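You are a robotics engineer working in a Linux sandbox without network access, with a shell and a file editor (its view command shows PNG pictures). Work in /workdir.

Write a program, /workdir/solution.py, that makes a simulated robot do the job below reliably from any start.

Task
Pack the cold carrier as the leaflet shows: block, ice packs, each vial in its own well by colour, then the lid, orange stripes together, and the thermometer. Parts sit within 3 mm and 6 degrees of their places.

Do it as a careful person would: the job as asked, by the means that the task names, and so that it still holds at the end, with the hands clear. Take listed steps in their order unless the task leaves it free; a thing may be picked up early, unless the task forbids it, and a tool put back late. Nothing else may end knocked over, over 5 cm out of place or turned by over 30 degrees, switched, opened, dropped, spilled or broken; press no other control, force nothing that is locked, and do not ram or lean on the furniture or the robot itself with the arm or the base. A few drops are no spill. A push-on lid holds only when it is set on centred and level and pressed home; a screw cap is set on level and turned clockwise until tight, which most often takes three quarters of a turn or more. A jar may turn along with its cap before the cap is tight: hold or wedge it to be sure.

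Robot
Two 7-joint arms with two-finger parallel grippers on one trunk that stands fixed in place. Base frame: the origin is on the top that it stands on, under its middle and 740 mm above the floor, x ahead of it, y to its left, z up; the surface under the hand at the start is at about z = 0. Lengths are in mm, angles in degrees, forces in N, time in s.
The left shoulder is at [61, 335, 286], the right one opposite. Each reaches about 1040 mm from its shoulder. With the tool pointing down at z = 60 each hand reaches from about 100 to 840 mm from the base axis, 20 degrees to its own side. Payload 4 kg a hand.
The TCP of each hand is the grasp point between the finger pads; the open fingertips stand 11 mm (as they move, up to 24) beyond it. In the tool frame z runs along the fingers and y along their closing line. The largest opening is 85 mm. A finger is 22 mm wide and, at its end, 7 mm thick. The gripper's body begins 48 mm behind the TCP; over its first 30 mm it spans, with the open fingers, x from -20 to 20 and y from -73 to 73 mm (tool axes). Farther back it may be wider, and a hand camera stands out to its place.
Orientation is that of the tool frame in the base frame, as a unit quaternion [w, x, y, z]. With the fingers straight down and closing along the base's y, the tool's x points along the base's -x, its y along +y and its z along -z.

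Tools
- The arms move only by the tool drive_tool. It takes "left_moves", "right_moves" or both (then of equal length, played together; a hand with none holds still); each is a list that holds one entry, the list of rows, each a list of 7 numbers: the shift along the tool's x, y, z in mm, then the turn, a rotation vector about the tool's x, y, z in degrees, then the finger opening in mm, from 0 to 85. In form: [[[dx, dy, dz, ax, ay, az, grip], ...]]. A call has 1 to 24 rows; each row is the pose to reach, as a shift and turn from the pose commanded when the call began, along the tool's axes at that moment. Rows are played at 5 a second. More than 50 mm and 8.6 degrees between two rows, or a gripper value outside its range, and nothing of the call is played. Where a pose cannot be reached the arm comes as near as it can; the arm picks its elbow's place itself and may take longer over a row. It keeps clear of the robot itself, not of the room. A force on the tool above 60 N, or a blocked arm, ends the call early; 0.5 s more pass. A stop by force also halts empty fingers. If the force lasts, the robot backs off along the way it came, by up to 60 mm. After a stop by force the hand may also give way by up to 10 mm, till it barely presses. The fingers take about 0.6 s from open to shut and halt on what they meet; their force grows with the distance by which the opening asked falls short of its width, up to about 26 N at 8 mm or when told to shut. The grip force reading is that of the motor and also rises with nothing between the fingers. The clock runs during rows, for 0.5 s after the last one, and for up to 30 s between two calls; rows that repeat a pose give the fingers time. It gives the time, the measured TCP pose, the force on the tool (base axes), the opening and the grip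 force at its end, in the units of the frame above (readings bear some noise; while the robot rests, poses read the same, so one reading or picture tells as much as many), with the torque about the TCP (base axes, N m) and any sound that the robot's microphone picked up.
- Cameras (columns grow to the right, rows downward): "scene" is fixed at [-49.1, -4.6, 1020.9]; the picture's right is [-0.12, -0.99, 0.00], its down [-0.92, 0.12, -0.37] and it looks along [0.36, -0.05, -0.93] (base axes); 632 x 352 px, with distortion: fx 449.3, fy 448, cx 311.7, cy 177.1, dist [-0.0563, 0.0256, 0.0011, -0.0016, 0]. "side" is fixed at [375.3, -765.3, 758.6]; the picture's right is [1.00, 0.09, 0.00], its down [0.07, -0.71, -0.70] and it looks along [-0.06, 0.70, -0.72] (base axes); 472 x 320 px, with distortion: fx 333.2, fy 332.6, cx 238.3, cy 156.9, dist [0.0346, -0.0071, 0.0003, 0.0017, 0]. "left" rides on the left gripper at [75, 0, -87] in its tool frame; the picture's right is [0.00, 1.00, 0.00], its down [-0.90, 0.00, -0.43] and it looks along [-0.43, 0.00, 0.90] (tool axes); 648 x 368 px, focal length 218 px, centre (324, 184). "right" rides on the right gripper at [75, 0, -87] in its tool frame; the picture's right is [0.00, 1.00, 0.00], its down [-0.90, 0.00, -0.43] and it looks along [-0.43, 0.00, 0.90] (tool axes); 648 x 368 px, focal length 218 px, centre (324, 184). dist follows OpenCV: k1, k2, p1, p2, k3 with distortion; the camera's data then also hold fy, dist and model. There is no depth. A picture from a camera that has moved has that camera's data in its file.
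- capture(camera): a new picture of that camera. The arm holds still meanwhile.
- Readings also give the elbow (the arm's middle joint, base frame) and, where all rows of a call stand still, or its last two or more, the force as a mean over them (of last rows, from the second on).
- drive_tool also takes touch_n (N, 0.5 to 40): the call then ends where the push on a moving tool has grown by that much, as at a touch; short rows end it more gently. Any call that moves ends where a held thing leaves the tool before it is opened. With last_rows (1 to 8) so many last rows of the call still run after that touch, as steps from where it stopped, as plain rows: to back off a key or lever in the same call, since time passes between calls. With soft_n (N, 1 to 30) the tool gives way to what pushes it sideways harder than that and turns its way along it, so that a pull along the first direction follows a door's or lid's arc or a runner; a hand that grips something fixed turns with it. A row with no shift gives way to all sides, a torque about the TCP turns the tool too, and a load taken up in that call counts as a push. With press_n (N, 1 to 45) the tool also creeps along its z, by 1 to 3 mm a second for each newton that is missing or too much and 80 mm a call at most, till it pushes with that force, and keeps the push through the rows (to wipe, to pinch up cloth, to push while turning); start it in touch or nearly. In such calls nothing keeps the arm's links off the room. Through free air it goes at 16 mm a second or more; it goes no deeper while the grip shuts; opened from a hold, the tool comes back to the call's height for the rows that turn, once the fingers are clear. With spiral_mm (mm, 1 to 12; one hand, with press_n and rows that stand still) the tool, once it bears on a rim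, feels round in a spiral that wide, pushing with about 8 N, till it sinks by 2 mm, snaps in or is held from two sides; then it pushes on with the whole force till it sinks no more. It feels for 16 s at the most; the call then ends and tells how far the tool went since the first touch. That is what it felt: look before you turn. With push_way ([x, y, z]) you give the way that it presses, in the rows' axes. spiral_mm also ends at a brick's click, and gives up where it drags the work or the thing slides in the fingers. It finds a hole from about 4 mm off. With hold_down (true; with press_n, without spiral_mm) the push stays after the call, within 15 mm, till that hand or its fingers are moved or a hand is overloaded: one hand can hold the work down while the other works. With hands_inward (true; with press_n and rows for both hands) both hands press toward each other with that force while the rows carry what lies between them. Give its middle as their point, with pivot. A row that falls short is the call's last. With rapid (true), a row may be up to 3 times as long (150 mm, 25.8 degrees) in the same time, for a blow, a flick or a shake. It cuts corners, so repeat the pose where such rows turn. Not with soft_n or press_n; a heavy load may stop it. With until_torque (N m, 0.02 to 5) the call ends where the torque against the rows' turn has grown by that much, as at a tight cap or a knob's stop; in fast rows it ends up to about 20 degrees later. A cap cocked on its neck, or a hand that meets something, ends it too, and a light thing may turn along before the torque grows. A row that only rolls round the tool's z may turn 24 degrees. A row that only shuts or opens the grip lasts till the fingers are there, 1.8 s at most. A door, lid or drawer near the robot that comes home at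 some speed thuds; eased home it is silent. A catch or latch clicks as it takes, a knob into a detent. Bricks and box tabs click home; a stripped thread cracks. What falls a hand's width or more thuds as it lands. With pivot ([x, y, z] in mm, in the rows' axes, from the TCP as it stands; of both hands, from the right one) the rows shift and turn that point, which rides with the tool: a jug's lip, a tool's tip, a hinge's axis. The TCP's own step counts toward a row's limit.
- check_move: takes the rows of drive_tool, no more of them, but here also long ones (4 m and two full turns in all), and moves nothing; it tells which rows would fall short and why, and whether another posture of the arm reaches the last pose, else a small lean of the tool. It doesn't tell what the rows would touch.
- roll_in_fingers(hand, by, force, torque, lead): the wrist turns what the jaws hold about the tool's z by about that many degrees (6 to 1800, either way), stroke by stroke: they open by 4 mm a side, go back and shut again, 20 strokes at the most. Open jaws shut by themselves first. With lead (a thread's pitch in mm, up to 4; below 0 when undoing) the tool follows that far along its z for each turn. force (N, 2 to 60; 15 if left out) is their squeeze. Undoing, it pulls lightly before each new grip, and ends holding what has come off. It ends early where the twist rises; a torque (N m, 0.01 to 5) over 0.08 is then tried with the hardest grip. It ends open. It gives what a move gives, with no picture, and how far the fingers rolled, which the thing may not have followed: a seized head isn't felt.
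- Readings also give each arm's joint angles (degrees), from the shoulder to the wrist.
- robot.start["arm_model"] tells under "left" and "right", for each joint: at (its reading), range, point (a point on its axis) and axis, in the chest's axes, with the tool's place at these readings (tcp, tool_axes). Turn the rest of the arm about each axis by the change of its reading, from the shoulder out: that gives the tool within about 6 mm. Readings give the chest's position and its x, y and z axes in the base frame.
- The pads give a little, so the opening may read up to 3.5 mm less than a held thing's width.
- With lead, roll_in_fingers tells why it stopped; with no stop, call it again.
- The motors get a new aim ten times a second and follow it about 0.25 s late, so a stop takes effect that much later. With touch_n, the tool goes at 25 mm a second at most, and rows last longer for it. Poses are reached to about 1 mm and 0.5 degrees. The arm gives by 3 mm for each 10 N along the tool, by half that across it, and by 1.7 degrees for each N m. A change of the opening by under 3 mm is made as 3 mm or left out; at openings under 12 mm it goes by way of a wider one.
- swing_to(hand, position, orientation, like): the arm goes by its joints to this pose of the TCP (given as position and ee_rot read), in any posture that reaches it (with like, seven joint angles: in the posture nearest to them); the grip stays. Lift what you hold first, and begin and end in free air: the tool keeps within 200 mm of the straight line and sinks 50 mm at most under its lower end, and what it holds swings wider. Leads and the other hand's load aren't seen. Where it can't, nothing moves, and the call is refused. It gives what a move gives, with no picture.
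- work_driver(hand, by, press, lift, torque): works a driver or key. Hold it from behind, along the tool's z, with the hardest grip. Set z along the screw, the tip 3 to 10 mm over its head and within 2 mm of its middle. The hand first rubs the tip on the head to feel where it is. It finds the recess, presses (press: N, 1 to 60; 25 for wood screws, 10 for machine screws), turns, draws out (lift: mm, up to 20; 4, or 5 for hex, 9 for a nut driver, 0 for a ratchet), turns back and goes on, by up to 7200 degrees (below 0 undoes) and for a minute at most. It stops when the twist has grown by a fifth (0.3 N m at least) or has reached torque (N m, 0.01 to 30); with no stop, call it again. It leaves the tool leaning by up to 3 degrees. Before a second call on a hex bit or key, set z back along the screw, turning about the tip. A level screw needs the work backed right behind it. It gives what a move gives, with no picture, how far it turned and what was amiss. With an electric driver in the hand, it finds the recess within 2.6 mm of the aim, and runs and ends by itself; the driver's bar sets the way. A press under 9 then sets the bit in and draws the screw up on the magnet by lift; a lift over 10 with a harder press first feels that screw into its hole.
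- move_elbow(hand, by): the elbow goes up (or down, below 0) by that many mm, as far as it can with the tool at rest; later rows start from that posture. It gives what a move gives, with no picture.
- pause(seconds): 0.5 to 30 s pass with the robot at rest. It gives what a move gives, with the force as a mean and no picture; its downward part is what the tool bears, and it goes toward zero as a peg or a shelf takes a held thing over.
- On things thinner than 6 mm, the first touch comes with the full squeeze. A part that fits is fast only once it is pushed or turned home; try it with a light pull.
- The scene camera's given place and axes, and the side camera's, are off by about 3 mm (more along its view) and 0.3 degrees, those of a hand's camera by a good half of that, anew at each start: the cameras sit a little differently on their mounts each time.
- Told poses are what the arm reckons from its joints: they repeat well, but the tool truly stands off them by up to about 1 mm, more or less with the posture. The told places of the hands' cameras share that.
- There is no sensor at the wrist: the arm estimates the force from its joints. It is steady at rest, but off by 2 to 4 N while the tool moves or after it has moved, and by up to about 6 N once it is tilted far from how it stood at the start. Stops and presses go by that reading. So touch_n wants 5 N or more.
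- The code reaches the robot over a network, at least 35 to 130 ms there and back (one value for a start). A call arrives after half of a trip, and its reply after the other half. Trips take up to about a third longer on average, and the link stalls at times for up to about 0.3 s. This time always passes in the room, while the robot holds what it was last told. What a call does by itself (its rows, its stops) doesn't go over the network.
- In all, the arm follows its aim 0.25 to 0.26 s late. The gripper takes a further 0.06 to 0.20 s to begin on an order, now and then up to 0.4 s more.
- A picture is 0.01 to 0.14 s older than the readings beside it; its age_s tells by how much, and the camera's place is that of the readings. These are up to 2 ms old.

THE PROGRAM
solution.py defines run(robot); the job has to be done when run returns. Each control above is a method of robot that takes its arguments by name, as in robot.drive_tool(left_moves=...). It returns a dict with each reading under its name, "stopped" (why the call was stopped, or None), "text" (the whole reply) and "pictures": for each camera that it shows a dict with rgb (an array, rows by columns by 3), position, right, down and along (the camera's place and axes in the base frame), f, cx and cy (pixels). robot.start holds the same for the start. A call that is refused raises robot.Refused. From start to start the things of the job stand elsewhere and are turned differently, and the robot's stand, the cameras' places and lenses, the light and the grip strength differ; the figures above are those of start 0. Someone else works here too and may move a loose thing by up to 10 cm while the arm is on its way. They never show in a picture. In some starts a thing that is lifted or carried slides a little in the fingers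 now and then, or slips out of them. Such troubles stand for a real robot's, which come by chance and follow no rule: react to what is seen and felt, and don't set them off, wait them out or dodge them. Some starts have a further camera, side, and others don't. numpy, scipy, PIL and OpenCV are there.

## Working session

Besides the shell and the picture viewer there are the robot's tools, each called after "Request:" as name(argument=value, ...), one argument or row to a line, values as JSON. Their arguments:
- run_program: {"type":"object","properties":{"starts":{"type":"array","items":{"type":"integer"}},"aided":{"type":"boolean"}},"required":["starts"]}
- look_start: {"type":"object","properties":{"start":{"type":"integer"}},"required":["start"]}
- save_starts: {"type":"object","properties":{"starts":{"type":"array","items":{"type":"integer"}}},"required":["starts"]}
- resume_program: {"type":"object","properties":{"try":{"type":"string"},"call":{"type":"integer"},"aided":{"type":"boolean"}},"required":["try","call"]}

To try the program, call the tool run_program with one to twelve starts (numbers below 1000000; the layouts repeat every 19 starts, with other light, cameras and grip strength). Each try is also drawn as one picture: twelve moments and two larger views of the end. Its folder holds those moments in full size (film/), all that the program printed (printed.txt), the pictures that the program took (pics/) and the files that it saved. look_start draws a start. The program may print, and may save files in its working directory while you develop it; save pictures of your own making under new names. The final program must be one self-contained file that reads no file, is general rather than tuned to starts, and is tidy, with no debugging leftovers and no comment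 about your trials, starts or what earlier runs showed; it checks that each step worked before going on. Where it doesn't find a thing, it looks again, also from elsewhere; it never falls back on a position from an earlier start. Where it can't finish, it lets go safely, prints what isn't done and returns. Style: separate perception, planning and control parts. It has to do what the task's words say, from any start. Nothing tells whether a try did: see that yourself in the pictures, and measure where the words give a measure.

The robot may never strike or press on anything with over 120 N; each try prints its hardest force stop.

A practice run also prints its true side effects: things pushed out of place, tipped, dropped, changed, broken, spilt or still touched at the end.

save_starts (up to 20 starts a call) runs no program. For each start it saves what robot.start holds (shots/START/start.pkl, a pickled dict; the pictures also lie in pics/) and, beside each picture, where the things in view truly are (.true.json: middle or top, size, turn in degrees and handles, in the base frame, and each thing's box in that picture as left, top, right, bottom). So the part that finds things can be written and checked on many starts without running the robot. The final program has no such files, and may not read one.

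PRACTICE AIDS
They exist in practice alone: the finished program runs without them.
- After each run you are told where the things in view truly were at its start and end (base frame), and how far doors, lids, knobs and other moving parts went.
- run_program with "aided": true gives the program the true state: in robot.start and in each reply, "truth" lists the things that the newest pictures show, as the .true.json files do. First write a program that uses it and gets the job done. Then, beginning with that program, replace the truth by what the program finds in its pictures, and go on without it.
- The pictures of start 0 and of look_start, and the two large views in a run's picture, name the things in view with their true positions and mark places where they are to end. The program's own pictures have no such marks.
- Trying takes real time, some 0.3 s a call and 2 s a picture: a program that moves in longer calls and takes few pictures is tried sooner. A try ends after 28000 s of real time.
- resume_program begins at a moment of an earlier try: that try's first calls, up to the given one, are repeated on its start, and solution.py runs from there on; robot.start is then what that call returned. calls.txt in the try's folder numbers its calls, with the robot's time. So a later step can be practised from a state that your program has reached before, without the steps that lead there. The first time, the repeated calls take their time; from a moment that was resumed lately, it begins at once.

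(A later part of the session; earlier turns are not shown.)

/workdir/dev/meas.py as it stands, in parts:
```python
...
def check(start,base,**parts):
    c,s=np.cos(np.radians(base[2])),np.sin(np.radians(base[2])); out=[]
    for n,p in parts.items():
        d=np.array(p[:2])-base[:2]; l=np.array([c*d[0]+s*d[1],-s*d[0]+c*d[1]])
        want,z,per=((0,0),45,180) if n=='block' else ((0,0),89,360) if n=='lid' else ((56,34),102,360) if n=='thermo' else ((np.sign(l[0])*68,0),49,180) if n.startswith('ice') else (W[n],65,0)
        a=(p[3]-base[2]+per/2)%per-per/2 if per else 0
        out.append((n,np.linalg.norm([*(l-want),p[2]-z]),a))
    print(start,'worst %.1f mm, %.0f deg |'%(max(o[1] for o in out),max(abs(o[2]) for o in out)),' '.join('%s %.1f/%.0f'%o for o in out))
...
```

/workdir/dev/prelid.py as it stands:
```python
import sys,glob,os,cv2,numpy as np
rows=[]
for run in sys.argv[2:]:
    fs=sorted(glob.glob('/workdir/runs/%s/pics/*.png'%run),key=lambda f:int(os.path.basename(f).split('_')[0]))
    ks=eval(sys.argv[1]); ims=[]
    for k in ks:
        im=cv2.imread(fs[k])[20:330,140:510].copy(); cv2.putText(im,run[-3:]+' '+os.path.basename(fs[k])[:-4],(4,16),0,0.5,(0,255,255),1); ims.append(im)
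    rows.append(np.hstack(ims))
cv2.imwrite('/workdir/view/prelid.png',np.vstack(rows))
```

View /workdir/view/prelid.png

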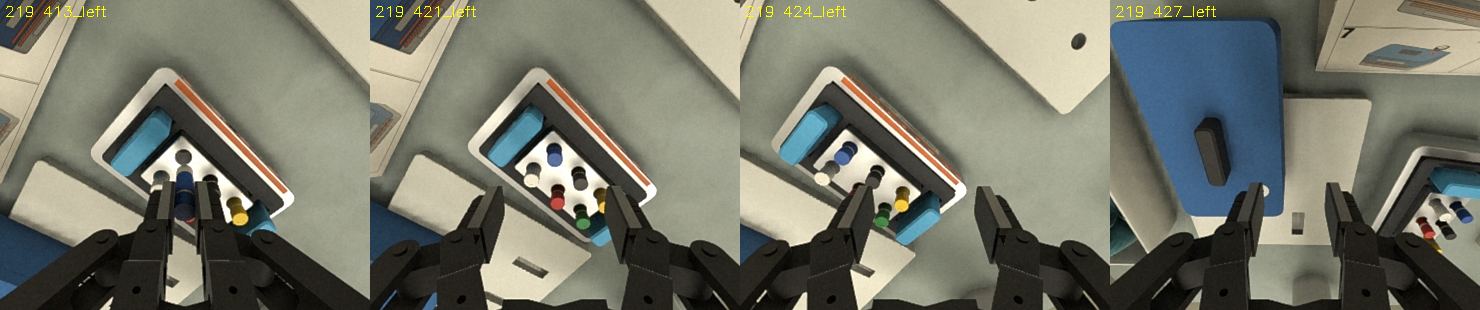

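Request:
run_program(
  starts=[224,225,226,227,228,229,230],
)

```text
start 224: the program ran to its end; ended at 513 s after 435 calls; force stops 0; side effects: none; picture: runs/054_start224/film.png
truly, at the start (base frame, mm): cold carrier base middle [359.0, -86.0, 26.0], turned -2.0 degrees; cold block middle [462.0, -268.0, 37.0], turned -90.0 degrees; cold carrier lid middle [447.0, 208.0, 63.0], turned -90.0 degrees; frozen vial middle [362.0, -233.0, 29.0], turned -90.0 degrees; frozen vial middle [362.0, -308.0, 29.0], turned -90.0 degrees; frozen vial middle [362.0, -383.0, 29.0], turned -90.0 degrees; frozen vial middle [297.0, -233.0, 29.0], turned -90.0 degrees; frozen vial middle [297.0, -308.0, 29.0], turned -90.0 degrees; frozen vial middle [362.0, -467.0, 25.0], turned 2.0 degrees; ice pack middle [307.0, 258.0, 37.0], turned -90.0 degrees; ice pack middle [307.0, 158.0, 37.0], turned -90.0 degrees; dial thermometer middle [462.0, -383.0, 28.0], turned -90.0 degrees; vial board middle [387.0, -308.0, 19.0], turned -90.0 degrees; ice pack board middle [387.0, 208.0, 8.0], turned -90.0 degrees; cold carrier leaflet middle [643.0, -63.0, 133.0], turned -89.0 degrees
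truly, at the end (base frame, mm): cold carrier base middle [359.0, -86.0, 26.0], turned -2.0 degrees; cold block middle [360.0, -86.0, 45.0], turned -2.0 degrees; cold carrier lid middle [360.0, -85.0, 89.0], turned -2.0 degrees; frozen vial middle [360.0, -100.0, 65.0], turned -52.0 degrees; frozen vial middle [394.0, -101.0, 65.0], turned -55.0 degrees; frozen vial middle [327.0, -71.0, 65.0], turned -55.0 degrees; frozen vial middle [360.0, -72.0, 65.0], turned -70.0 degrees; frozen vial middle [395.0, -74.0, 65.0], turned -60.0 degrees; frozen vial middle [325.0, -98.0, 65.0], turned 64.0 degrees; ice pack middle [291.0, -84.0, 49.0], turned 178.0 degrees; ice pack middle [427.0, -89.0, 49.0], turned 178.0 degrees; dial thermometer middle [417.0, -53.0, 102.0], turned -2.0 degrees; teal t-shirt middle [404.0, 480.0, 49.0], its own corners (two of the hem, then the upper outer ends) [[413.0, 387.0, 10.0], [385.0, 490.0, 7.0], [534.0, 399.0, 17.0], [344.0, 412.0, 6.0]], the middle of its top edge [436.0, 589.0, 10.0], 12% lying open; laundry basket middle [427.0, 488.0, 43.0], turned 0.0 degrees; vial board middle [387.0, -308.0, 19.0], turned -90.0 degrees
The carrier is packed.

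start 225: the program ran to its end; ended at 585 s after 445 calls; force stops 0; side effects: none; picture: runs/054_start225/film.png
truly, at the start (base frame, mm): cold carrier base middle [395.0, -67.0, 26.0], turned -4.0 degrees; cold block middle [468.0, -281.0, 37.0], turned -76.0 degrees; cold carrier lid middle [447.0, 208.0, 63.0], turned -90.0 degrees; frozen vial middle [353.0, -227.0, 29.0], turned -90.0 degrees; frozen vial middle [353.0, -302.0, 29.0], turned -90.0 degrees; frozen vial middle [353.0, -377.0, 29.0], turned -90.0 degrees; frozen vial middle [288.0, -227.0, 29.0], turned -90.0 degrees; frozen vial middle [288.0, -302.0, 29.0], turned -90.0 degrees; frozen vial middle [330.0, -447.0, 25.0], turned 141.0 degrees; ice pack middle [307.0, 258.0, 37.0], turned -90.0 degrees; ice pack middle [307.0, 158.0, 37.0], turned -90.0 degrees; dial thermometer middle [567.0, -433.0, 24.0], turned 55.0 degrees; vial board middle [378.0, -302.0, 19.0], turned -90.0 degrees; ice pack board middle [387.0, 208.0, 8.0], turned -90.0 degrees; cold carrier leaflet middle [644.0, -50.0, 133.0], turned -90.0 degrees
truly, at the end (base frame, mm): cold carrier base middle [395.0, -67.0, 26.0], turned -4.0 degrees; cold block middle [396.0, -66.0, 45.0], turned -4.0 degrees; cold carrier lid middle [396.0, -66.0, 89.0], turned -4.0 degrees; frozen vial middle [395.0, -79.0, 65.0], turned -71.0 degrees; frozen vial middle [428.0, -82.0, 65.0], turned -20.0 degrees; frozen vial middle [363.0, -49.0, 65.0], turned -58.0 degrees; frozen vial middle [397.0, -52.0, 65.0], turned -66.0 degrees; frozen vial middle [431.0, -54.0, 65.0], turned -72.0 degrees; frozen vial middle [361.0, -77.0, 65.0], turned -142.0 degrees; ice pack middle [327.0, -62.0, 49.0], turned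 175.0 degrees; ice pack middle [463.0, -73.0, 49.0], turned 176.0 degrees; dial thermometer middle [454.0, -37.0, 102.0], turned -4.0 degrees; teal t-shirt middle [404.0, 480.0, 49.0], its own corners (two of the hem, then the upper outer ends) [[413.0, 387.0, 10.0], [385.0, 490.0, 7.0], [534.0, 399.0, 17.0], [344.0, 412.0, 6.0]], the middle of its top edge [436.0, 589.0, 10.0], 12% lying open; laundry basket middle [427.0, 488.0, 43.0], turned 0.0 degrees; vial board middle [378.0, -302.0, 19.0], turned -90.0 degrees
The carrier is packed.

start 226: the program ran to its end; ended at 485 s after 405 calls; force stops 0; side effects: none; picture: runs/054_start226/film.png
truly, at the start (base frame, mm): cold carrier base middle [201.0, -31.0, 26.0], turned -33.0 degrees; cold block middle [394.0, -275.0, 37.0], turned 95.0 degrees; cold carrier lid middle [325.0, 232.0, 63.0], turned -92.0 degrees; frozen vial middle [262.0, -233.0, 29.0], turned -90.0 degrees; frozen vial middle [262.0, -308.0, 29.0], turned -90.0 degrees; frozen vial middle [262.0, -383.0, 29.0], turned -90.0 degrees; frozen vial middle [197.0, -233.0, 29.0], turned -90.0 degrees; frozen vial middle [197.0, -308.0, 29.0], turned -90.0 degrees; frozen vial middle [220.0, -446.0, 25.0], turned -9.0 degrees; ice pack middle [206.0, 275.0, 37.0], turned -91.0 degrees; ice pack middle [204.0, 175.0, 37.0], turned -91.0 degrees; dial thermometer middle [362.0, -383.0, 28.0], turned -90.0 degrees; vial board middle [287.0, -308.0, 19.0], turned -90.0 degrees; cold carrier leaflet middle [548.0, -65.0, 133.0], turned -90.0 degrees; ice pack board middle [285.0, 223.0, 8.0], turned -91.0 degrees
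truly, at the end (base frame, mm): cold carrier base middle [201.0, -31.0, 26.0], turned -33.0 degrees; cold block middle [201.0, -31.0, 45.0], turned 147.0 degrees; cold carrier lid middle [202.0, -31.0, 89.0], turned -33.0 degrees; frozen vial middle [193.0, -42.0, 65.0], turned -52.0 degrees; frozen vial middle [222.0, -60.0, 65.0], turned -46.0 degrees; frozen vial middle [181.0, 0.0, 65.0], turned -20.0 degrees; frozen vial middle [209.0, -19.0, 65.0], turned -84.0 degrees; frozen vial middle [238.0, -38.0, 65.0], turned -84.0 degrees; frozen vial middle [165.0, -23.0, 65.0], turned 82.0 degrees; ice pack middle [144.0, 6.0, 49.0], turned -33.0 degrees; ice pack middle [258.0, -69.0, 49.0], turned -33.0 degrees; dial thermometer middle [268.0, -32.0, 102.0], turned -34.0 degrees; teal t-shirt middle [304.0, 480.0, 49.0], its own corners (two of the hem, then the upper outer ends) [[313.0, 387.0, 10.0], [285.0, 490.0, 7.0], [434.0, 399.0, 17.0], [244.0, 412.0, 6.0]], the middle of its top edge [336.0, 589.0, 10.0], 12% lying open; laundry basket middle [327.0, 488.0, 43.0], turned 0.0 degrees; vial board middle [287.0, -308.0, 19.0], turned -90.0 degrees
The carrier is packed.

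start 227: the program ran to its end; ended at 552 s after 433 calls; force stops 0; side effects: none; picture: runs/054_start227/film.png
truly, at the start (base frame, mm): cold carrier base middle [328.0, 190.0, 26.0], turned -175.0 degrees; cold block middle [436.0, 20.0, 37.0], turned 97.0 degrees; cold carrier lid middle [447.0, 408.0, 63.0], turned -90.0 degrees; frozen vial middle [362.0, -33.0, 29.0], turned -90.0 degrees; frozen vial middle [362.0, -108.0, 29.0], turned -90.0 degrees; frozen vial middle [362.0, -183.0, 29.0], turned -90.0 degrees; frozen vial middle [297.0, -33.0, 29.0], turned -90.0 degrees; frozen vial middle [297.0, -108.0, 29.0], turned -90.0 degrees; frozen vial middle [297.0, -183.0, 29.0], turned -90.0 degrees; ice pack middle [307.0, 458.0, 37.0], turned -90.0 degrees; ice pack middle [307.0, 358.0, 37.0], turned -90.0 degrees; dial thermometer middle [606.0, -153.0, 24.0], turned -62.0 degrees; vial board middle [387.0, -108.0, 19.0], turned -90.0 degrees; teal t-shirt middle [404.0, 680.0, 49.0], its own corners (two of the hem, then the upper outer ends) [[413.0, 587.0, 10.0], [385.0, 690.0, 7.0], [534.0, 599.0, 17.0], [344.0, 612.0, 6.0]], the middle of its top edge [436.0, 789.0, 10.0], 12% lying open; laundry basket middle [427.0, 688.0, 43.0], turned 0.0 degrees; cold carrier leaflet middle [644.0, 150.0, 133.0], turned -90.0 degrees
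truly, at the end (base frame, mm): cold carrier base middle [328.0, 190.0, 26.0], turned -175.0 degrees; cold block middle [328.0, 190.0, 45.0], turned -175.0 degrees; cold carrier lid middle [327.0, 189.0, 89.0], turned -175.0 degrees; frozen vial middle [327.0, 204.0, 65.0], turned -65.0 degrees; frozen vial middle [293.0, 202.0, 65.0], turned -69.0 degrees; frozen vial middle [363.0, 179.0, 65.0], turned -54.0 degrees; frozen vial middle [329.0, 177.0, 65.0], turned -62.0 degrees; frozen vial middle [296.0, 173.0, 65.0], turned -66.0 degrees; ice pack middle [395.0, 196.0, 49.0], turned -176.0 degrees; ice pack middle [260.0, 184.0, 49.0], turned -175.0 degrees; dial thermometer middle [274.0, 151.0, 102.0], turned -175.0 degrees; teal t-shirt middle [404.0, 680.0, 49.0], its own corners (two of the hem, then the upper outer ends) [[413.0, 587.0, 10.0], [385.0, 690.0, 7.0], [534.0, 599.0, 17.0], [344.0, 612.0, 6.0]], the middle of its top edge [436.0, 789.0, 10.0], 12% lying open; laundry basket middle [427.0, 688.0, 43.0], turned 0.0 degrees; ice pack board middle [387.0, 408.0, 8.0], turned -90.0 degrees
The carrier is packed.

start 228: the program ran to its end; ended at 506 s after 404 calls; force stops 0; side effects: none; picture: runs/054_start228/film.png
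truly, at the start (base frame, mm): cold carrier base middle [408.0, -63.0, 26.0], turned 1.0 degrees; cold block middle [458.0, -204.0, 37.0], turned 87.0 degrees; cold carrier lid middle [447.0, 208.0, 63.0], turned -90.0 degrees; frozen vial middle [362.0, -233.0, 29.0], turned -90.0 degrees; frozen vial middle [362.0, -308.0, 29.0], turned -90.0 degrees; frozen vial middle [337.0, -446.0, 25.0], turned 2.0 degrees; frozen vial middle [297.0, -233.0, 29.0], turned -90.0 degrees; frozen vial middle [240.0, -323.0, 25.0], turned 106.0 degrees; frozen vial middle [251.0, -446.0, 25.0], turned -2.0 degrees; ice pack middle [307.0, 258.0, 37.0], turned -90.0 degrees; ice pack middle [307.0, 158.0, 37.0], turned -90.0 degrees; dial thermometer middle [462.0, -383.0, 28.0], turned -90.0 degrees; vial board middle [387.0, -308.0, 19.0], turned -90.0 degrees; ice pack board middle [387.0, 208.0, 8.0], turned -90.0 degrees; cold carrier leaflet middle [644.0, -50.0, 133.0], turned -90.0 degrees; teal t-shirt middle [404.0, 480.0, 49.0], its own corners (two of the hem, then the upper outer ends) [[413.0, 387.0, 10.0], [385.0, 490.0, 7.0], [534.0, 399.0, 17.0], [344.0, 412.0, 6.0]], the middle of its top edge [436.0, 589.0, 10.0], 12% lying open
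truly, at the end (base frame, mm): cold carrier base middle [408.0, -63.0, 26.0], turned 1.0 degrees; cold block middle [409.0, -63.0, 45.0], turned 0.0 degrees; cold carrier lid middle [409.0, -63.0, 89.0], turned 1.0 degrees; frozen vial middle [409.0, -77.0, 65.0], turned -45.0 degrees; frozen vial middle [443.0, -76.0, 65.0], turned -62.0 degrees; frozen vial middle [375.0, -49.0, 65.0], turned 53.0 degrees; frozen vial middle [409.0, -49.0, 65.0], turned -78.0 degrees; frozen vial middle [443.0, -49.0, 65.0], turned 142.0 degrees; frozen vial middle [374.0, -77.0, 65.0], turned 114.0 degrees; ice pack middle [476.0, -62.0, 49.0], turned -179.0 degrees; dial thermometer middle [464.0, -28.0, 102.0], turned 0.0 degrees; teal t-shirt middle [404.0, 480.0, 49.0], its own corners (two of the hem, then the upper outer ends) [[413.0, 387.0, 10.0], [385.0, 490.0, 7.0], [534.0, 399.0, 17.0], [344.0, 412.0, 6.0]], the middle of its top edge [436.0, 589.0, 10.0], 12% lying open; laundry basket middle [427.0, 488.0, 43.0], turned 0.0 degrees; vial board middle [387.0, -308.0, 19.0], turned -90.0 degrees
The carrier is packed.

start 229: the program ran to its end; ended at 488 s after 395 calls; force stops 0; side effects: none; picture: runs/054_start229/film.png
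truly, at the start (base frame, mm): cold carrier base middle [445.0, 147.0, 26.0], turned 101.0 degrees; cold block middle [450.0, -17.0, 37.0], turned -170.0 degrees; cold carrier lid middle [447.0, 408.0, 63.0], turned -90.0 degrees; frozen vial middle [362.0, -33.0, 29.0], turned -90.0 degrees; frozen vial middle [362.0, -108.0, 29.0], turned -90.0 degrees; frozen vial middle [362.0, -183.0, 29.0], turned -90.0 degrees; frozen vial middle [297.0, -33.0, 29.0], turned -90.0 degrees; frozen vial middle [297.0, -108.0, 29.0], turned -90.0 degrees; frozen vial middle [191.0, -167.0, 25.0], turned 2.0 degrees; ice pack middle [307.0, 458.0, 37.0], turned -90.0 degrees; ice pack middle [307.0, 358.0, 37.0], turned -90.0 degrees; dial thermometer middle [462.0, -183.0, 28.0], turned -90.0 degrees; ice pack board middle [387.0, 408.0, 8.0], turned -90.0 degrees; vial board middle [387.0, -108.0, 19.0], turned -90.0 degrees; teal t-shirt middle [404.0, 680.0, 49.0], its own corners (two of the hem, then the upper outer ends) [[413.0, 587.0, 10.0], [385.0, 690.0, 7.0], [534.0, 599.0, 17.0], [344.0, 612.0, 6.0]], the middle of its top edge [436.0, 789.0, 10.0], 12% lying open; cold carrier leaflet middle [644.0, 150.0, 133.0], turned -90.0 degrees
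truly, at the end (base frame, mm): cold carrier base middle [445.0, 147.0, 26.0], turned 101.0 degrees; cold block middle [445.0, 147.0, 45.0], turned -79.0 degrees; cold carrier lid middle [446.0, 147.0, 89.0], turned 101.0 degrees; frozen vial middle [460.0, 150.0, 65.0], turned -66.0 degrees; frozen vial middle [453.0, 184.0, 65.0], turned -63.0 degrees; frozen vial middle [438.0, 111.0, 65.0], turned -59.0 degrees; frozen vial middle [432.0, 144.0, 65.0], turned -70.0 degrees; frozen vial middle [425.0, 178.0, 65.0], turned -67.0 degrees; frozen vial middle [466.0, 116.0, 65.0], turned 66.0 degrees; ice pack middle [457.0, 80.0, 49.0], turned -79.0 degrees; ice pack middle [432.0, 214.0, 49.0], turned -79.0 degrees; dial thermometer middle [402.0, 195.0, 102.0], turned 101.0 degrees; teal t-shirt middle [404.0, 680.0, 49.0], its own corners (two of the hem, then the upper outer ends) [[413.0, 587.0, 10.0], [385.0, 690.0, 7.0], [534.0, 599.0, 17.0], [344.0, 612.0, 6.0]], the middle of its top edge [436.0, 789.0, 10.0], 12% lying open; laundry basket middle [427.0, 688.0, 43.0], turned 0.0 degrees; ice pack board middle [387.0, 408.0, 8.0], turned -90.0 degrees
The carrier is packed.

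start 230: the program ran to its end; ended at 567 s after 434 calls; force stops 0; side effects: none; picture: runs/054_start230/film.png
truly, at the start (base frame, mm): cold carrier base middle [422.0, 193.0, 26.0], turned -2.0 degrees; cold block middle [450.0, -43.0, 37.0], turned 138.0 degrees; cold carrier lid middle [446.0, 419.0, 63.0], turned -91.0 degrees; frozen vial middle [362.0, -33.0, 29.0], turned -90.0 degrees; frozen vial middle [362.0, -108.0, 29.0], turned -90.0 degrees; frozen vial middle [362.0, -183.0, 29.0], turned -90.0 degrees; frozen vial middle [297.0, -33.0, 29.0], turned -90.0 degrees; frozen vial middle [222.0, -98.0, 6.0], turned 101.0 degrees; frozen vial middle [196.0, -181.0, 25.0], turned -135.0 degrees; ice pack middle [307.0, 471.0, 37.0], turned -91.0 degrees; ice pack middle [306.0, 371.0, 37.0], turned -91.0 degrees; dial thermometer middle [390.0, -278.0, 24.0], turned 44.0 degrees; vial board middle [387.0, -108.0, 19.0], turned -90.0 degrees; cold carrier leaflet middle [647.0, 125.0, 133.0], turned -91.0 degrees; ice pack board middle [386.0, 420.0, 8.0], turned -91.0 degrees; teal t-shirt middle [404.0, 680.0, 49.0], its own corners (two of the hem, then the upper outer ends) [[413.0, 587.0, 10.0], [385.0, 690.0, 7.0], [534.0, 599.0, 17.0], [344.0, 612.0, 6.0]], the middle of its top edge [436.0, 789.0, 10.0], 12% lying open
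truly, at the end (base frame, mm): cold carrier base middle [422.0, 193.0, 26.0], turned -2.0 degrees; cold block middle [421.0, 193.0, 45.0], turned 178.0 degrees; cold carrier lid middle [421.0, 193.0, 89.0], turned -1.0 degrees; frozen vial middle [421.0, 179.0, 65.0], turned -58.0 degrees; frozen vial middle [455.0, 178.0, 65.0], turned -52.0 degrees; frozen vial middle [388.0, 208.0, 65.0], turned -51.0 degrees; frozen vial middle [421.0, 207.0, 65.0], turned -48.0 degrees; frozen vial middle [456.0, 206.0, 65.0], turned 40.0 degrees; frozen vial middle [387.0, 179.0, 65.0], turned -81.0 degrees; ice pack middle [353.0, 196.0, 49.0], turned 178.0 degrees; ice pack middle [489.0, 192.0, 49.0], turned 179.0 degrees; dial thermometer middle [477.0, 225.0, 102.0], turned -3.0 degrees; teal t-shirt middle [404.0, 680.0, 49.0], its own corners (two of the hem, then the upper outer ends) [[413.0, 587.0, 10.0], [385.0, 690.0, 7.0], [534.0, 599.0, 17.0], [344.0, 612.0, 6.0]], the middle of its top edge [436.0, 789.0, 10.0], 12% lying open; laundry basket middle [427.0, 688.0, 43.0], turned 0.0 degrees; ice pack board middle [386.0, 420.0, 8.0], turned -91.0 degrees
The carrier is packed.
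```

```bash
cd /workdir; cat > dev/t2.py <<'EOF'
from meas import check
check(224,(359,-86,-2),block=(360,-86,45,-2),lid=(360,-85,89,-2),black=(360,-100,65),blue=(394,-101,65),green=(327,-71,65),red=(360,-72,65),white=(395,-74,65),yellow=(325,-98,65),ice1=(291,-84,49,178),ice2=(427,-89,49,178),thermo=(417,-53,102,-2))
check(225,(395,-67,-4),block=(396,-66,45,-4),lid=(396,-66,89,-4),black=(395,-79,65),blue=(428,-82,65),green=(363,-49,65),red=(397,-52,65),white=(431,-54,65),yellow=(361,-77,65),ice1=(327,-62,49,175),ice2=(463,-73,49,176),thermo=(454,-37,102,-4))
check(226,(201,-31,-33),block=(201,-31,45,147),lid=(202,-31,89,-33),black=(193,-42,65),blue=(222,-60,65),green=(181,0,65),red=(209,-19,65),white=(238,-38,65),yellow=(165,-23,65),ice1=(144,6,49,-33),ice2=(258,-69,49,-33),thermo=(268,-32,102,-34))
check(227,(328,190,-175),block=(328,190,45,-175),lid=(327,189,89,-175),black=(327,204,65),blue=(293,202,65),green=(363,179,65),red=(329,177,65),white=(296,173,65),ice1=(395,196,49,-176),ice2=(260,184,49,-175),thermo=(274,151,102,-175))
check(228,(408,-63,1),block=(409,-63,45,0),lid=(409,-63,89,1),black=(409,-77,65),blue=(443,-76,65),green=(375,-49,65),red=(409,-49,65),white=(443,-49,65),yellow=(374,-77,65),ice1=(476,-62,49,-179),thermo=(464,-28,102,0))
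check(229,(445,147,101),block=(445,147,45,-79),lid=(446,147,89,101),black=(460,150,65),blue=(453,184,65),green=(438,111,65),red=(432,144,65),white=(425,178,65),yellow=(466,116,65),ice1=(457,80,49,-79),ice2=(432,214,49,-79),thermo=(402,195,102,101))
check(230,(422,193,-2),block=(421,193,45,178),lid=(421,193,89,-1),black=(421,179,65),blue=(455,178,65),green=(388,208,65),red=(421,207,65),white=(456,206,65),yellow=(387,179,65),ice1=(353,196,49,178),ice2=(489,192,49,179),thermo=(477,225,102,-3))
EOF
cd dev && python3 t2.py; python3 prelid.py "[-18,-17,-16,-15]" 054_start227 054_start228; cat ../src/a_geometry.py; cat ../src/c_perception.py
```

```text
224 worst 1.7 mm, 0 deg | block 1.0/0 lid 1.4/0 black 1.5/0 blue 1.5/0 green 1.5/0 red 0.5/0 white 1.7/0 yellow 0.9/0 ice1 0.4/0 ice2 0.6/0 thermo 1.3/0
225 worst 2.2 mm, 1 deg | block 1.4/0 lid 1.4/0 black 2.2/0 blue 1.3/0 green 1.9/0 red 1.5/0 white 1.8/0 yellow 1.8/0 ice1 0.3/-1 ice2 1.3/0 thermo 0.8/0
226 worst 1.8 mm, 1 deg | block 0.0/0 lid 1.0/0 black 0.8/0 blue 1.3/0 green 1.2/0 red 0.5/0 white 0.9/0 yellow 1.2/0 ice1 0.0/0 ice2 1.0/0 thermo 1.8/-1
227 worst 1.4 mm, 1 deg | block 0.0/0 lid 1.4/0 black 0.2/0 blue 1.0/0 green 0.1/0 red 1.0/0 white 0.7/0 ice1 0.7/-1 ice2 0.3/0 thermo 1.2/0
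228 worst 1.4 mm, 1 deg | block 1.0/-1 lid 1.0/0 black 0.8/0 blue 0.9/0 green 1.4/0 red 1.2/0 white 1.4/0 yellow 0.6/0 ice1 0.2/0 thermo 0.6/-1
229 worst 1.3 mm, 0 deg | block 0.0/0 lid 1.0/0 black 1.3/0 blue 1.2/0 green 0.3/0 red 0.8/0 white 0.4/0 yellow 0.8/0 ice1 1.0/0 ice2 0.3/0 thermo 1.2/0
230 worst 2.2 mm, 1 deg | block 1.0/0 lid 1.0/1 black 0.5/0 blue 0.5/0 green 0.5/0 red 1.5/0 white 0.5/0 yellow 1.3/0 ice1 1.2/0 ice2 1.7/1 thermo 2.2/-1
"""Packs the cold carrier as its leaflet shows.

Lengths are in mm, angles in degrees, poses are 4 x 4 matrices in the base frame. After some
geometry and the things of the job come the three parts: perception, planning and control.
"""
import collections
import contextlib
import copy
import functools
import heapq
import itertools
from dataclasses import dataclass, field

import cv2
import numpy as np
from numpy.linalg import inv, norm
from scipy.ndimage import median_filter
from scipy.optimize import least_squares
from scipy.spatial.transform import Rotation

# ======================================================================================
# Geometry
# ======================================================================================


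def shift(x=0.0, y=0.0, z=0.0):
    pose = np.eye(4)
    pose[:3, 3] = x, y, z
    return pose


def turn(x=0.0, y=0.0, z=0.0):
    """The pose that turns by a rotation vector."""
    pose = np.eye(4)
    pose[:3, :3] = cv2.Rodrigues(np.radians([x, y, z]))[0]
    return pose


def rotation_vector(pose):
    return np.degrees(Rotation.from_matrix(pose[:3, :3]).as_rotvec())


def carry(pose, points):
    """Points of a pose's own frame in the outer frame; a stack of poses gives a stack."""
    if pose.ndim == 2:
        return points @ pose[:3, :3].T + pose[:3, 3]
    return points @ pose[:, :3, :3].transpose(0, 2, 1) + pose[:, None, :3, 3]


def heading(vector):
    return np.degrees(np.arctan2(vector[1], vector[0]))


def wrap(angle):
    return (angle + 180) % 360 - 180


def tilt(pose):
    """The angle between a pose's z axis and straight up."""
    return np.degrees(np.arccos(np.clip(pose[2, 2], -1, 1)))


def apart(first, second):
    """The distance and the angle between two poses."""
    between = inv(first) @ second
    return norm(between[:3, 3]), norm(rotation_vector(between))


def unit(vectors):
    return vectors / np.maximum(norm(vectors, axis=-1, keepdims=True), 1e-9)


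def spots(xs, ys, zs):
    return np.array(list(itertools.product(xs, ys, zs)), float)


class Prism:
    """An upright prism whose section is a rounded rectangle or a circle. Its upper and lower
    edges are rounded off by the bevel."""

    def __init__(self, length, width, radius, bottom, top, x=0.0, y=0.0, bevel=0.0):
        self.radius, self.bottom, self.top, self.bevel = radius, bottom, top, bevel
        self.middle = np.array([x, y, (bottom + top) / 2])
        self.half = np.array([length, width, top - bottom]) / 2
        self.core = self.half[:2] - radius

    def ring(self, spacing):
        """Points round the section, their outward normals and the length that each stands for."""
        points, normals, lengths = [], [], []
        for quarter, corner in enumerate(self.core * [[1, 1], [-1, 1], [-1, -1], [1, -1]]):
            out = np.array([np.cos(quarter * np.pi / 2), np.sin(quarter * np.pi / 2)])
            back = np.array([out[1], -out[0]])
            straight, arc = 2 * self.core[1 - quarter % 2], self.radius * np.pi / 2
            count = int(np.ceil(straight / spacing))
            for k in range(count):
                points.append(corner + self.radius * out + back * straight * (k + 0.5) / count)
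                normals.append(out)
                lengths.append(straight / count)
            count = round(arc / spacing) if self.core.any() else max(2, round(arc / spacing))
            for k in range(count):
                angle = (quarter + (k + 0.5) / count) * np.pi / 2
                normals.append([np.cos(angle), np.sin(angle)])
                points.append(corner + self.radius * np.array(normals[-1]))
                lengths.append(arc / count)
        return np.array(points) + self.middle[:2], np.array(normals), np.array(lengths)

    def flank(self, eyes, side):
        """Where the section's outline turns away from each eye, on its left or right side."""
        eyes = eyes[:, :2] - self.middle[:2]
        point = np.zeros_like(eyes)
        for _ in range(3):
            normal = unit(point - eyes)[:, ::-1] * [-side, side]
            point = np.sign(normal) * self.core + self.radius * normal
        return point + self.middle[:2], (np.abs(eyes) > self.half[:2] + 5).any(axis=1)

    def distance(self, points):
        """The distance of points from the prism, below zero inside it."""
        offset = np.abs(points - self.middle)
        flat = offset[..., :2] - self.core
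        sideways = (np.hypot(*np.moveaxis(np.maximum(flat, 0), -1, 0))
                    + np.minimum(flat.max(axis=-1), 0) - self.radius)
        upward = offset[..., 2] - self.half[2]
        return (np.hypot(np.maximum(sideways, 0), np.maximum(upward, 0))
                + np.minimum(np.maximum(sideways, upward), 0))

    def hides(self, points, eye, margin):
        """Whether the prism, grown by the margin, stands between each point and the eye."""
        start, ray = points - self.middle, eye - points + 1e-9
        half = self.half + margin
        if self.core.any():
            half[:2] -= 0.3 * self.radius * (margin < 0)
        ends = np.array([(-half - start) / ray, (half - start) / ray])
        enter = np.maximum(ends.min(axis=0).max(axis=-1), 0)
        leave = np.minimum(ends.max(axis=0).min(axis=-1), 1)
        if self.core.any():
            return enter < leave
        start, ray = start[..., :2], ray[..., :2]
        nearest = np.clip(-(start * ray).sum(-1) / (ray * ray).sum(-1), enter, leave)
        return (enter < leave) & (norm(start + nearest[..., None] * ray, axis=-1) < half[0])

    def surface(self, spacing):
        """Points all over the prism's sides and ends."""
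        ring = self.ring(spacing)[0] - self.middle[:2]
        levels = np.linspace(-1, 1, 1 + int(np.ceil(2 * self.half[2] / spacing)))
        scales = np.linspace(1, 0, 1 + int(np.ceil(self.half[:2].min() / spacing)))[1:]
        rings = [(1, level) for level in levels] + list(itertools.product(scales, (-1, 1)))
        return self.middle + np.vstack([
            np.column_stack([ring * scale, np.full(len(ring), level * self.half[2])])
            for scale, level in rings])


def cylinder(diameter, bottom, top, x=0.0, y=0.0, bevel=0.0):
    return Prism(diameter, diameter, diameter / 2, bottom, top, x, y, bevel)


# ======================================================================================
# Perception: pictures, and shapes fitted to them
# ======================================================================================

HUES = {"red": (0, 18), "orange": (-38, 16), "yellow": (-79, 16), "green": (-140, 22),
        "blue": (120, 16), "navy": (137, 12), "ice": (156, 10), "teal": (165, 14)}
SHADES = {"cream": (0, 0.25), "plain": (-0.5, -0.1), "dim": (0.2, -0.3), "dark": (-0.15, -0.5),
          "black": (-0.15, -0.5)}
CAMERA_MOUNT = shift(75.1, 0, -87.1) @ turn(y=-25.49) @ turn(z=90)


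def fingertip(opening):
    """How far the fingertips stand beyond the TCP."""
    return np.sqrt(57.15 ** 2 - (opening / 2 - 5.8) ** 2) - 32.8


def finger_pieces(opening):
    """The corners of the convex pieces of both fingers, in the tool frame."""
    y, z = opening / 2, fingertip(opening)
    pad = [(11, y, z), (11, y + 7, z), (11, y + 8, z - 38), (11, y, z - 38)]
    links = [(12, y + 7, z - 19), (12, y + 12, z - 19), (13.5, y + 32, z - 52),
             (13.5, y / 2 + 54, -100), (19.5, 5, -88), (19.5, y + 1, z - 42)]
    return [np.vstack([np.multiply(piece, (x, side, 1)) for x in (-1, 1)])
            for piece in (pad, links) for side in (-1, 1)]


def sample(image, uv, smooth=True):
    """The image's values at a two-dimensional array of places."""
    return cv2.remap(image, uv.astype(np.float32), None,
                     cv2.INTER_LINEAR if smooth else cv2.INTER_NEAREST)


class View:
    """A picture of a hand camera with the camera's pose, and what is derived from it."""

    def __init__(self, picture, camera, opening):
        self.camera, self.eye = camera, camera[:3, 3]
        self.distance = self.eye[2]  # about how far away the things in it are
        self.focal = picture["f"]
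        self.centre = np.array([picture["cx"], picture["cy"]]) - 0.5
        self.rgb = picture["rgb"].astype(np.float32)
        red, green, blue = np.moveaxis(self.rgb, -1, 0)
        self.channels = np.dstack([0.3 * red + 0.59 * green + 0.11 * blue,
                                   1.5 * (red - green), 0.75 * (red + green) - 1.5 * blue])
        self.channels[..., 1:] = cv2.GaussianBlur(self.channels[..., 1:], (0, 0), 0.6)
        self.clear = self._clear_of_gripper(opening)
        self.glare = self.rgb.max(axis=2) > 250  # where colours are bleached
        self.edges, self.noise = self._find_edges()
        self.chroma, self.light = self._find_tones()
        self.maps, self.spreads = {}, {}

    def _clear_of_gripper(self, opening):
        clear = np.ones(self.rgb.shape[:2], np.uint8)
        for piece in finger_pieces(opening):
            uv = self.pixels(carry(inv(CAMERA_MOUNT), piece))
            cv2.fillConvexPoly(clear, cv2.convexHull(np.round(uv).astype(np.int32)), 0)
        clear[int(self.centre[1] + 0.64 * self.focal):] = 0
        return cv2.erode(clear, np.ones((5, 5)), borderValue=0)

    def _find_edges(self):
        """Thin edges as vectors of their doubled angle, and the slope that the grain causes."""
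        smooth = cv2.GaussianBlur(self.channels, (0, 0), 0.8)
        dx, dy = (cv2.Sobel(smooth, cv2.CV_32F, *order, scale=1 / 8) for order in ((1, 0), (0, 1)))
        doubled = (dx * dx - dy * dy).sum(axis=2) + 2j * (dx * dy).sum(axis=2)
        slope, angle = np.sqrt(np.abs(doubled)), np.angle(doubled)
        noise = max(1.5, 2.0 * float(np.median(slope[self.clear > 0])))
        grid = np.dstack(np.indices(slope.shape)[::-1])
        across = np.dstack([np.cos(angle / 2), np.sin(angle / 2)])
        near, far = ([sample(slope, grid + side * step * across) for side in (-1, 1)]
                     for step in (1.0, 3.0))
        ridge = (slope - np.minimum(*far)).clip(0) * (slope >= np.maximum(*near)) * self.clear
        weight = ridge ** 2 / (ridge ** 2 + noise ** 2)
        return np.dstack([weight * np.cos(angle), weight * np.sin(angle)]), noise

    def spread_edges(self, blur):
        """The edges, widened so that a line that passes nearby still meets them."""
        if blur not in self.spreads:
            spread = cv2.GaussianBlur(self.edges, (0, 0), blur) * (2.5 * blur)
            self.spreads[blur] = spread / np.maximum(norm(spread, axis=2, keepdims=True), 1)
        return self.spreads[blur]

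    def _find_tones(self):
        """Each pixel's colour, as a complex number, and its lightness, against those of grey."""
        logs = np.log(cv2.GaussianBlur(self.rgb, (0, 0), 0.6) + 5)
        chroma = (logs[..., 0] - logs[..., 1]) + 1j * (logs[..., 2] - logs[..., 1])
        grey = (np.abs(chroma + 0.12j) < 0.2) & (self.clear > 0)
        grey |= not grey.any()
        cast = np.median(chroma[grey].real) + 1j * np.median(chroma[grey].imag)
        light = logs[..., 1] - np.median(logs[..., 1][grey]) + 0.25 * self.glare
        return chroma - cast, light.astype(np.float32)

    def likeness(self, colour):
        """How much each pixel has that colour, from 0 to 1, whatever the light is like."""
        if colour not in self.maps:
            vivid = np.clip((np.abs(self.chroma) - 0.14) / 0.16, 0, 1)
            if colour in HUES:
                hue, width = HUES[colour]
                off = wrap(np.angle(self.chroma, deg=True) - hue) / (width + 20 * self.glare)
                like = vivid * np.exp(-0.5 * off ** 2)
            else:
                start, full = SHADES[colour]
                like = (1 - vivid) * np.clip((self.light - start) / (full - start), 0, 1)
            self.maps[colour] = like.astype(np.float32)
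        return self.maps[colour]

    def from_tool(self, tool):
        """A copy of the view that is told in the frame of the tool, to look at its load."""
        view = copy.copy(self)
        view.camera = inv(tool) @ self.camera
        view.eye, view.distance = view.camera[:3, 3], 160
        return view

    def past(self, load):
        """A copy of the view with the part masked out that a thing in the hand covers."""
        kept = np.ones_like(self.clear)
        for solid in load.shape.solids:
            uv = self.pixels(carry(inv(self.camera) @ load.pose, solid.surface(12)))
            cv2.fillConvexPoly(kept, cv2.convexHull(np.round(uv).astype(np.int32)), 0)
        view = copy.copy(self)
        view.clear = self.clear * cv2.erode(kept, np.ones((7, 7)))
        view.edges, view.spreads = self.edges * view.clear[..., None], {}
        return view

    def without(self, things):
        """A copy of the view that lacks the edges which these things account for."""
        kept = np.ones_like(self.clear)
        for thing in things:
            outline = Outline.of(thing.shape, 2.0)
            points, _, uv, _, length = (a[0] for a in outline.project(self, thing.pose[None]))
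            shown = (length > 0) & (outline.large | (thing.shape.reach < 30))
            shown[shown] = ~outline.hidden(self, thing.pose, points[shown], [])
            columns, rows = np.round(uv[shown]).astype(int).T
            kept[rows, columns] = 0
            if thing.shape is LEAFLET:
                face = carry(inv(self.camera) @ thing.pose, LEAFLET.marks[0][0].surface(30))
                if (face[:, 2] > 20).any():
                    corners = np.round(self.pixels(face[face[:, 2] > 20])).astype(np.int32)
                    cv2.fillConvexPoly(kept, cv2.convexHull(corners), 0)
        view = copy.copy(self)
        view.edges, view.spreads = self.edges * cv2.erode(kept, np.ones((5, 5)))[..., None], {}
        return view

    def colours(self, image, points):
        """The values of an image of this view at points of the base frame."""
        uv = self.pixels(carry(inv(self.camera), points))
< truncated lines 309-382 >
... * self.faces
        for solid, side, span in self.flanks:
            place, outside = solid.flank(eyes, side)
            points[:, span, :2], facing[:, span] = place[:, None], outside[:, None]
        seen = carry(local, points)
        depth = np.maximum(seen[..., 2:], 1)
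        rays = seen[..., :2] / depth
        tangents = self.tangents @ local[:, :3, :3].transpose(0, 2, 1)
        along = (tangents[..., :2] - rays * tangents[..., 2:]) * (view.focal / depth)
        scale = np.hypot(along[..., 0], along[..., 1]) + 1e-6
        uv = rays * view.focal + view.centre.astype(np.float32)
        length = facing * sample(view.clear, uv, smooth=False) * scale * self.lengths
        return points, seen, uv, along / scale[..., None], length

    def hidden(self, view, pose, points, others):
        """Which of the points the shape's own body or other things hide."""
        eye = carry(inv(pose), view.eye)
        hidden = view.hidden(carry(pose, points), others)
        for solid in self.shape.solids:
            hidden |= solid.hides(points, eye, -1.2)
        return hidden


def in_sight(shape, poses, view):
    """The indices of the poses that the view shows from nearby, in handy portions."""
    middles = carry(poses, shape.middle[None])[:, 0]
    shown = view.shows(middles) | (shape.reach > 80)
    chosen = np.flatnonzero(shown & view.is_near(middles, shape))
    return [chosen[first:first + 2000] for first in range(0, len(chosen), 2000)]


def rate_places(shape, places, views):
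    """A quick measure of how many of the views show any edges round each place."""
    sums = np.zeros((2, len(places)))
    for view in views:
        blur = 0.5 * shape.reach * view.focal / view.distance
        clear_edges = (norm(view.edges, axis=2) > 0.55).astype(np.float32)
        busy = np.minimum(cv2.GaussianBlur(clear_edges, (0, 0), blur) * blur / 0.5, 1)
        shown = view.shows(places) & view.is_near(places, shape)
        if shown.any():
            sums[:, shown] += [view.colours(busy, places[shown]), np.ones(shown.sum())]
    return sums[0] / (sums[1] + 0.3)


def rate_colours(shape, poses, views):
    """A quick measure of how well the views show the shape's colours at each pose."""
    sums = np.zeros((2, max(1, len(shape.patches)), len(poses)))
    for view in views if shape.patches else ():
        for part in in_sight(shape, poses, view):
            local = inv(view.camera) @ poses[part]
            for index, (colour, points) in enumerate(shape.patches):
                uv = view.pixels(carry(local, points))
                clear = sample(view.clear, uv, smooth=False)
                sums[0, index, part] += (sample(view.likeness(colour), uv) * clear).mean(axis=1)
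                sums[1, index, part] += clear.mean(axis=1)
    return (sums[0] / (sums[1] + 0.3)).mean(axis=0)


def rate_edges(shape, poses, views, step):
    """A quick measure of how well the views show the shape's edges within a step of each pose."""
    outline = Outline.of(shape, max(9.0, round(shape.reach / 2.5)))
    matched, total = np.zeros((2, len(poses)))
    for view in views:
        blur = max(0.7, round(step * view.focal / view.distance * 0.8) / 2)
        for part in in_sight(shape, poses, view):
            _, _, uv, along, length = outline.project(view, poses[part])
            matched[part] += (edge_match(view, blur, uv, along) * length).sum(axis=1)
            total[part] += length.sum(axis=1)
    return matched / (total + 2 * shape.reach)


def edge_match(view, blur, uv, along):
    """1 where the picture has an edge in that direction, -1 where one runs across it."""
    found = sample(view.spread_edges(blur), uv)
    x, y = along[..., 0], along[..., 1]
    return found[..., 0] * (y * y - x * x) - found[..., 1] * (2 * x * y)


def judge(shape, pose, views, others, held=False):
    """The share of the shape's visible edges and colours that the views bear out, and the
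    length of those edges in pixels. Edges that fall on each other count once, and those across
    the main direction count apart, since a long line alone proves little. Of a held thing, those
    from finger to finger count most, and shades of grey not at all, since it is in the hand's
    shadow."""
    outline = Outline.of(shape, 2.0 if shape.reach < 50 else 5.0)
    patches = [patch for patch in shape.patches if patch[0] in HUES or not held]
    matched, total = np.zeros((2, 2))
    colours = np.zeros((len(patches), 2))
    for view in views:
        points, _, uv, along, length = outline.project(view, pose[None])
        if not length.any():
            continue
        length = length[0] * ~outline.hidden(view, pose, points[0], others)
        cell = np.unique(np.round(uv[0] / 3) @ [1, 1j], return_inverse=True)[1]
        length *= np.minimum(1, np.maximum(length, 4.5) / (np.bincount(cell, length)[cell] + 1e-6))
        doubled = (along[0] @ [1, 1j]) ** 2
        lengthwise = doubled.real < 0.5 if held else (doubled * np.conj(doubled @ length)).real > 0
        groups = np.array([lengthwise, ~lengthwise]) * length
        matched += groups @ edge_match(view, 0.9, uv, along)[0]
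        total += groups.sum(axis=1)
        for sums, (colour, points) in zip(colours, patches):
            points = carry(pose, points)
            shown = view.shows(points) & ~view.hidden(points, others)
            sums += view.colours(view.likeness(colour), points) @ shown, shown.sum()
    colour = np.mean([like / count for like, count in colours if count] or [1.0])
    main, cross = matched / (total + shape.reach / 2)
    edges = 0.3 * main + 0.7 * cross if held else 0.6 * min(main, cross + 0.35) + 0.4 * cross
    return edges, colour, total.sum()


def clutter(shape, pose, views, others):
    """The share of a shape's surroundings that is covered with edges, apart from other parts."""
    ring = cylinder(2, 0, 0).ring(0.17)[1] @ np.eye(2, 3)
    rings = np.vstack([ring * (shape.reach + gap) for gap in (8, 14, 20, 26)])
    points = carry(pose, shape.middle) + rings
    parts = [other for other in others if other.shape in (BASE, BLOCK, LID)]
    edges = [view.colours(view.spread_edges(0.9), points)[
        view.shows(points) & ~view.hidden(points, parts)] for view in views]
    busy = norm(np.vstack(edges), axis=1) > 0.45
    return busy.sum() / (len(busy) + 1)


def exposure(shape, pose, views, others):
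    """The largest share of a shape that one of the views shows."""
    skin = carry(pose, shape.skin)
    shown = [(view, skin[view.shows(skin)]) for view in views]
    return max([(~view.hidden(points, others)).sum() for view, points in shown if len(points)],
               default=0) / len(skin)


def find_steps(view, uv, normals, darker, reach):
    """The distance along each normal to the clearest step in colour, and its clearness."""
    offsets = np.arange(-reach - 2, reach + 2.01, 0.25)
    line = uv[:, None] + offsets[:, None] * normals[:, None]
    aside = normals[:, None, ::-1] * [0.7, -0.7]
    profile = (sample(view.channels, line + aside) + sample(view.channels, line - aside)) / 2
    kernel = np.arange(-7, 8) * np.exp(-0.5 * (np.arange(-7, 8) / 2.4) ** 2)
    change = cv2.filter2D(profile, -1, kernel[None] * 4 / (kernel @ np.arange(-7, 8)))
    slope = norm(change, axis=2) * (change[..., 0] * darker[:, None] >= 0)
    before, here, after = slope[:, 7:-9], slope[:, 8:-8], slope[:, 9:-7]
    peaks = (here > before) & (here >= after)
    merit = np.sqrt(here) * np.exp(-(offsets[8:-8] / reach) ** 2) * peaks
    best = np.arange(len(uv)), merit.argmax(axis=1)
    before, here, after = before[best], here[best], after[best]
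    fraction = 0.5 * (before - after) / np.minimum(before - 2 * here + after, -1e-6)
    clearness = (merit[best] > 0) * here ** 2 / (here ** 2 + (2 * view.noise) ** 2)
    return offsets[8:-8][best[1]] + 0.25 * fraction.clip(-1, 1), clearness


def fit(shape, guess, views, others, freedom, reaches=(4, 3, 2, 1.5, 1.5), pivot=None):
    """Moves a guessed pose till the shape's edges lie on those of the views.

    freedom tells how far the pivot, by default the shape's middle, may shift along, and the
    shape turn about, the axes of the views' frame.
    """
    outline = Outline.of(shape, 2.0 if shape.reach < 50 else 5.0)
    pivot = shape.middle if pivot is None else pivot
    middle = carry(guess, pivot)
    stiffness = np.diag(1 / np.square(freedom, dtype=float))
    pose, change, hidden = guess, np.zeros(6), {}
    for reach in reaches:
        rows, misses, weights = [], [], []
        for view in views:
            points, seen, uv, along, length = (a[0] for a in outline.project(view, pose[None]))
            if not length.any():
                continue
            if view not in hidden or reach == reaches[2]:
                hidden[view] = outline.hidden(view, pose, points, others)
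            use = (length > 0.2) & ~hidden[view]
            if not use.any():
                continue
            normals, seen = along[use, ::-1] * [-1, 1], seen[use]
            offset, clearness = find_steps(view, uv[use], normals, outline.darker[use], reach)
            depthwise = -(normals * seen[:, :2]).sum(axis=1) / seen[:, 2]
            pull = np.column_stack([normals, depthwise]) * view.focal / seen[:, 2:]
            pull = pull @ view.camera[:3, :3].T
            lever = (points[use] - pivot) @ pose[:3, :3].T
            rows.append(np.hstack([pull, np.radians(np.cross(lever, pull))]))
            misses.append(offset)
            weights.append(clearness * (length.clip(0, 3) * (1 + np.abs(outline.darker)))[use])
        if not rows:
            break
        rows, misses, weights = np.vstack(rows), np.concatenate(misses), np.concatenate(weights)
        step = np.zeros(6)
        for scale in reach * np.array([0.6, 0.4, 0.25, 0.25]):
            weighted = rows.T * (weights / (1 + ((misses - rows @ step) / scale) ** 2) ** 2)
            step = np.linalg.solve(weighted @ rows + stiffness,
                                   weighted @ misses - stiffness @ change)
        change += step
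        pose = shift(*(middle + change[:3])) @ turn(*change[3:]) @ shift(*-middle) @ guess
    return pose


def best_apart(poses, scores, count, spacing, shape):
    """The best poses, leaving out those that nearly repeat a better one."""
    order = np.argsort(-scores)[:40 * count]
    probes = carry(poses[order], shape.probes).reshape(len(order), -1)
    kept, open_ = [], np.ones(len(order), bool)
    while open_.any() and len(kept) < count:
        kept.append(open_.argmax())
        open_ &= np.abs(probes - probes[kept[-1]]).max(axis=1) > spacing
    return poses[order[kept]].astype(float), scores[order[kept]]


def search(shape, poses, views, step, freedom):
    """The likeliest poses of a shape, closed in on from a stack of poses that lie a step apart."""
    colours = rate_colours(shape, poses, views)
    likely = colours >= (0.6 if shape.reach < 150 else 0.4) * colours.max()
    poses = poses[likely]
    scores = rate_edges(shape, poses, views, step) + 0.5 * colours[likely]
    dice = np.random.default_rng(0)
    loose = np.array(freedom) > 1
    beam, finalists = (90, 14) if shape.reach < 40 else (30, 5)
    while step > 1.2:
        poses, scores = best_apart(poses, scores, beam, 1.5 * step, shape)
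        step, beam = step / 1.6, max(finalists, int(beam / 1.6))
        for _ in range(2):
            moves = dice.uniform(-1, 1, (len(poses), 24, 6)) * loose * step
            moves[:, 0] = 0
            turns = Rotation.from_rotvec(moves[..., 3:].reshape(-1, 3) / shape.reach).as_matrix()
            trials = np.repeat(poses, 24, axis=0)
            middles = carry(trials, shape.middle[None])[:, 0] + moves[..., :3].reshape(-1, 3)
            trials[:, :3, :3] = turns @ trials[:, :3, :3]
            trials[:, :3, 3] = middles - trials[:, :3, :3] @ shape.middle
            rated = (rate_edges(shape, trials, views, step)
                     + 0.5 * rate_colours(shape, trials, views)).reshape(-1, 24)
            poses = trials.reshape(-1, 24, 4, 4)[np.arange(len(poses)), rated.argmax(axis=1)]
            scores = rated.max(axis=1)
    return best_apart(poses, scores, finalists, 4, shape)[0]


def stances(shape, tilts, step):
    """Poses of a shape that rests at the origin with one of the tilts, facing any way."""
    poses = []
    for lean in tilts:
        pose = turn(*lean)
        middle, low = carry(pose, shape.middle), carry(pose, shape.skin)[:, 2].min()
        pose = shift(-middle[0], -middle[1], -low * any(lean)) @ pose
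        count = int(np.ceil(2 * np.pi * shape.reach / (1.5 * step)))
        if shape.round and lean[0] % 180 == 0:
            count = 1
        poses += [turn(z=360 * k / count) @ pose for k in range(count)]
    return np.array(poses)


def pad_edges():
    """Points on the edges of the open finger pads, in the camera's frame, and points a little
    farther along. Seen that way, each edge has its darker side on the left."""
    lines = [((7, 42.87, 11.45), (-7, 42.87, 11.45), 10),
             ((-11, 42.87, 4), (-11, 42.87, -23), 14),
             ((11, 44.25, -23), (11, 44.25, 4), 14),
             ((11, 49.5, -8), (11, 49.5, -23), 8),
             ((11, 48.5, -26.13), (11, 46, -26.13), 4)]
    points = np.vstack([np.linspace(*line) for line in lines])
    ways = unit(np.vstack([[np.subtract(last, first)] * count for first, last, count in lines]))
    points, ways = np.vstack([points, points * [1, -1, 1]]), np.vstack([ways, ways * [-1, 1, -1]])
    return carry(inv(CAMERA_MOUNT), points), carry(inv(CAMERA_MOUNT), points + ways)


def calibrate(pictures):
    """How a hand camera truly sits in its told frame, from pictures of the open finger pads."""
    points, farther = pad_edges()
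    usual = np.array([1.2, 1.2, 1.2, 0.1, 0.1, 0.1, 0.3])  # shift, turn, and bias of the edges

    def solve(view):
        def project(error):
            return view.pixels(carry(inv(shift(*error[:3]) @ turn(*error[3:6])), points))

        def misses(error):
            off = ((found - project(error)) * normals).sum(axis=1) - error[6]
            return np.append(np.sqrt(clearness) * off / 0.15, error / usual)

        normals = unit(view.pixels(farther) - view.pixels(points))[:, ::-1] * [-1, 1]
        shifts = spots(*[np.arange(-5, 5.1, 0.5)] * 2, np.arange(-8, 8.1))
        trials = view.pixels(points - shifts[:, None])
        steps = sample(view.light, trials + normals) - sample(view.light, trials - normals)
        error = np.append(shifts[steps.clip(-0.3, 0.3).sum(axis=1).argmax()], np.zeros(4))
        for reach in (2.5, 2, 2):
            uv = project(error)
            offset, clearness = find_steps(view, uv, normals, np.ones(len(uv)), reach)
            found = uv + offset[:, None] * normals
            error = least_squares(misses, error, loss="soft_l1").x
        return error

    error = np.median([solve(View(picture, np.eye(4), 85)) for picture in pictures], axis=0)
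    return shift(*error[:3]) @ turn(*error[3:6])
```

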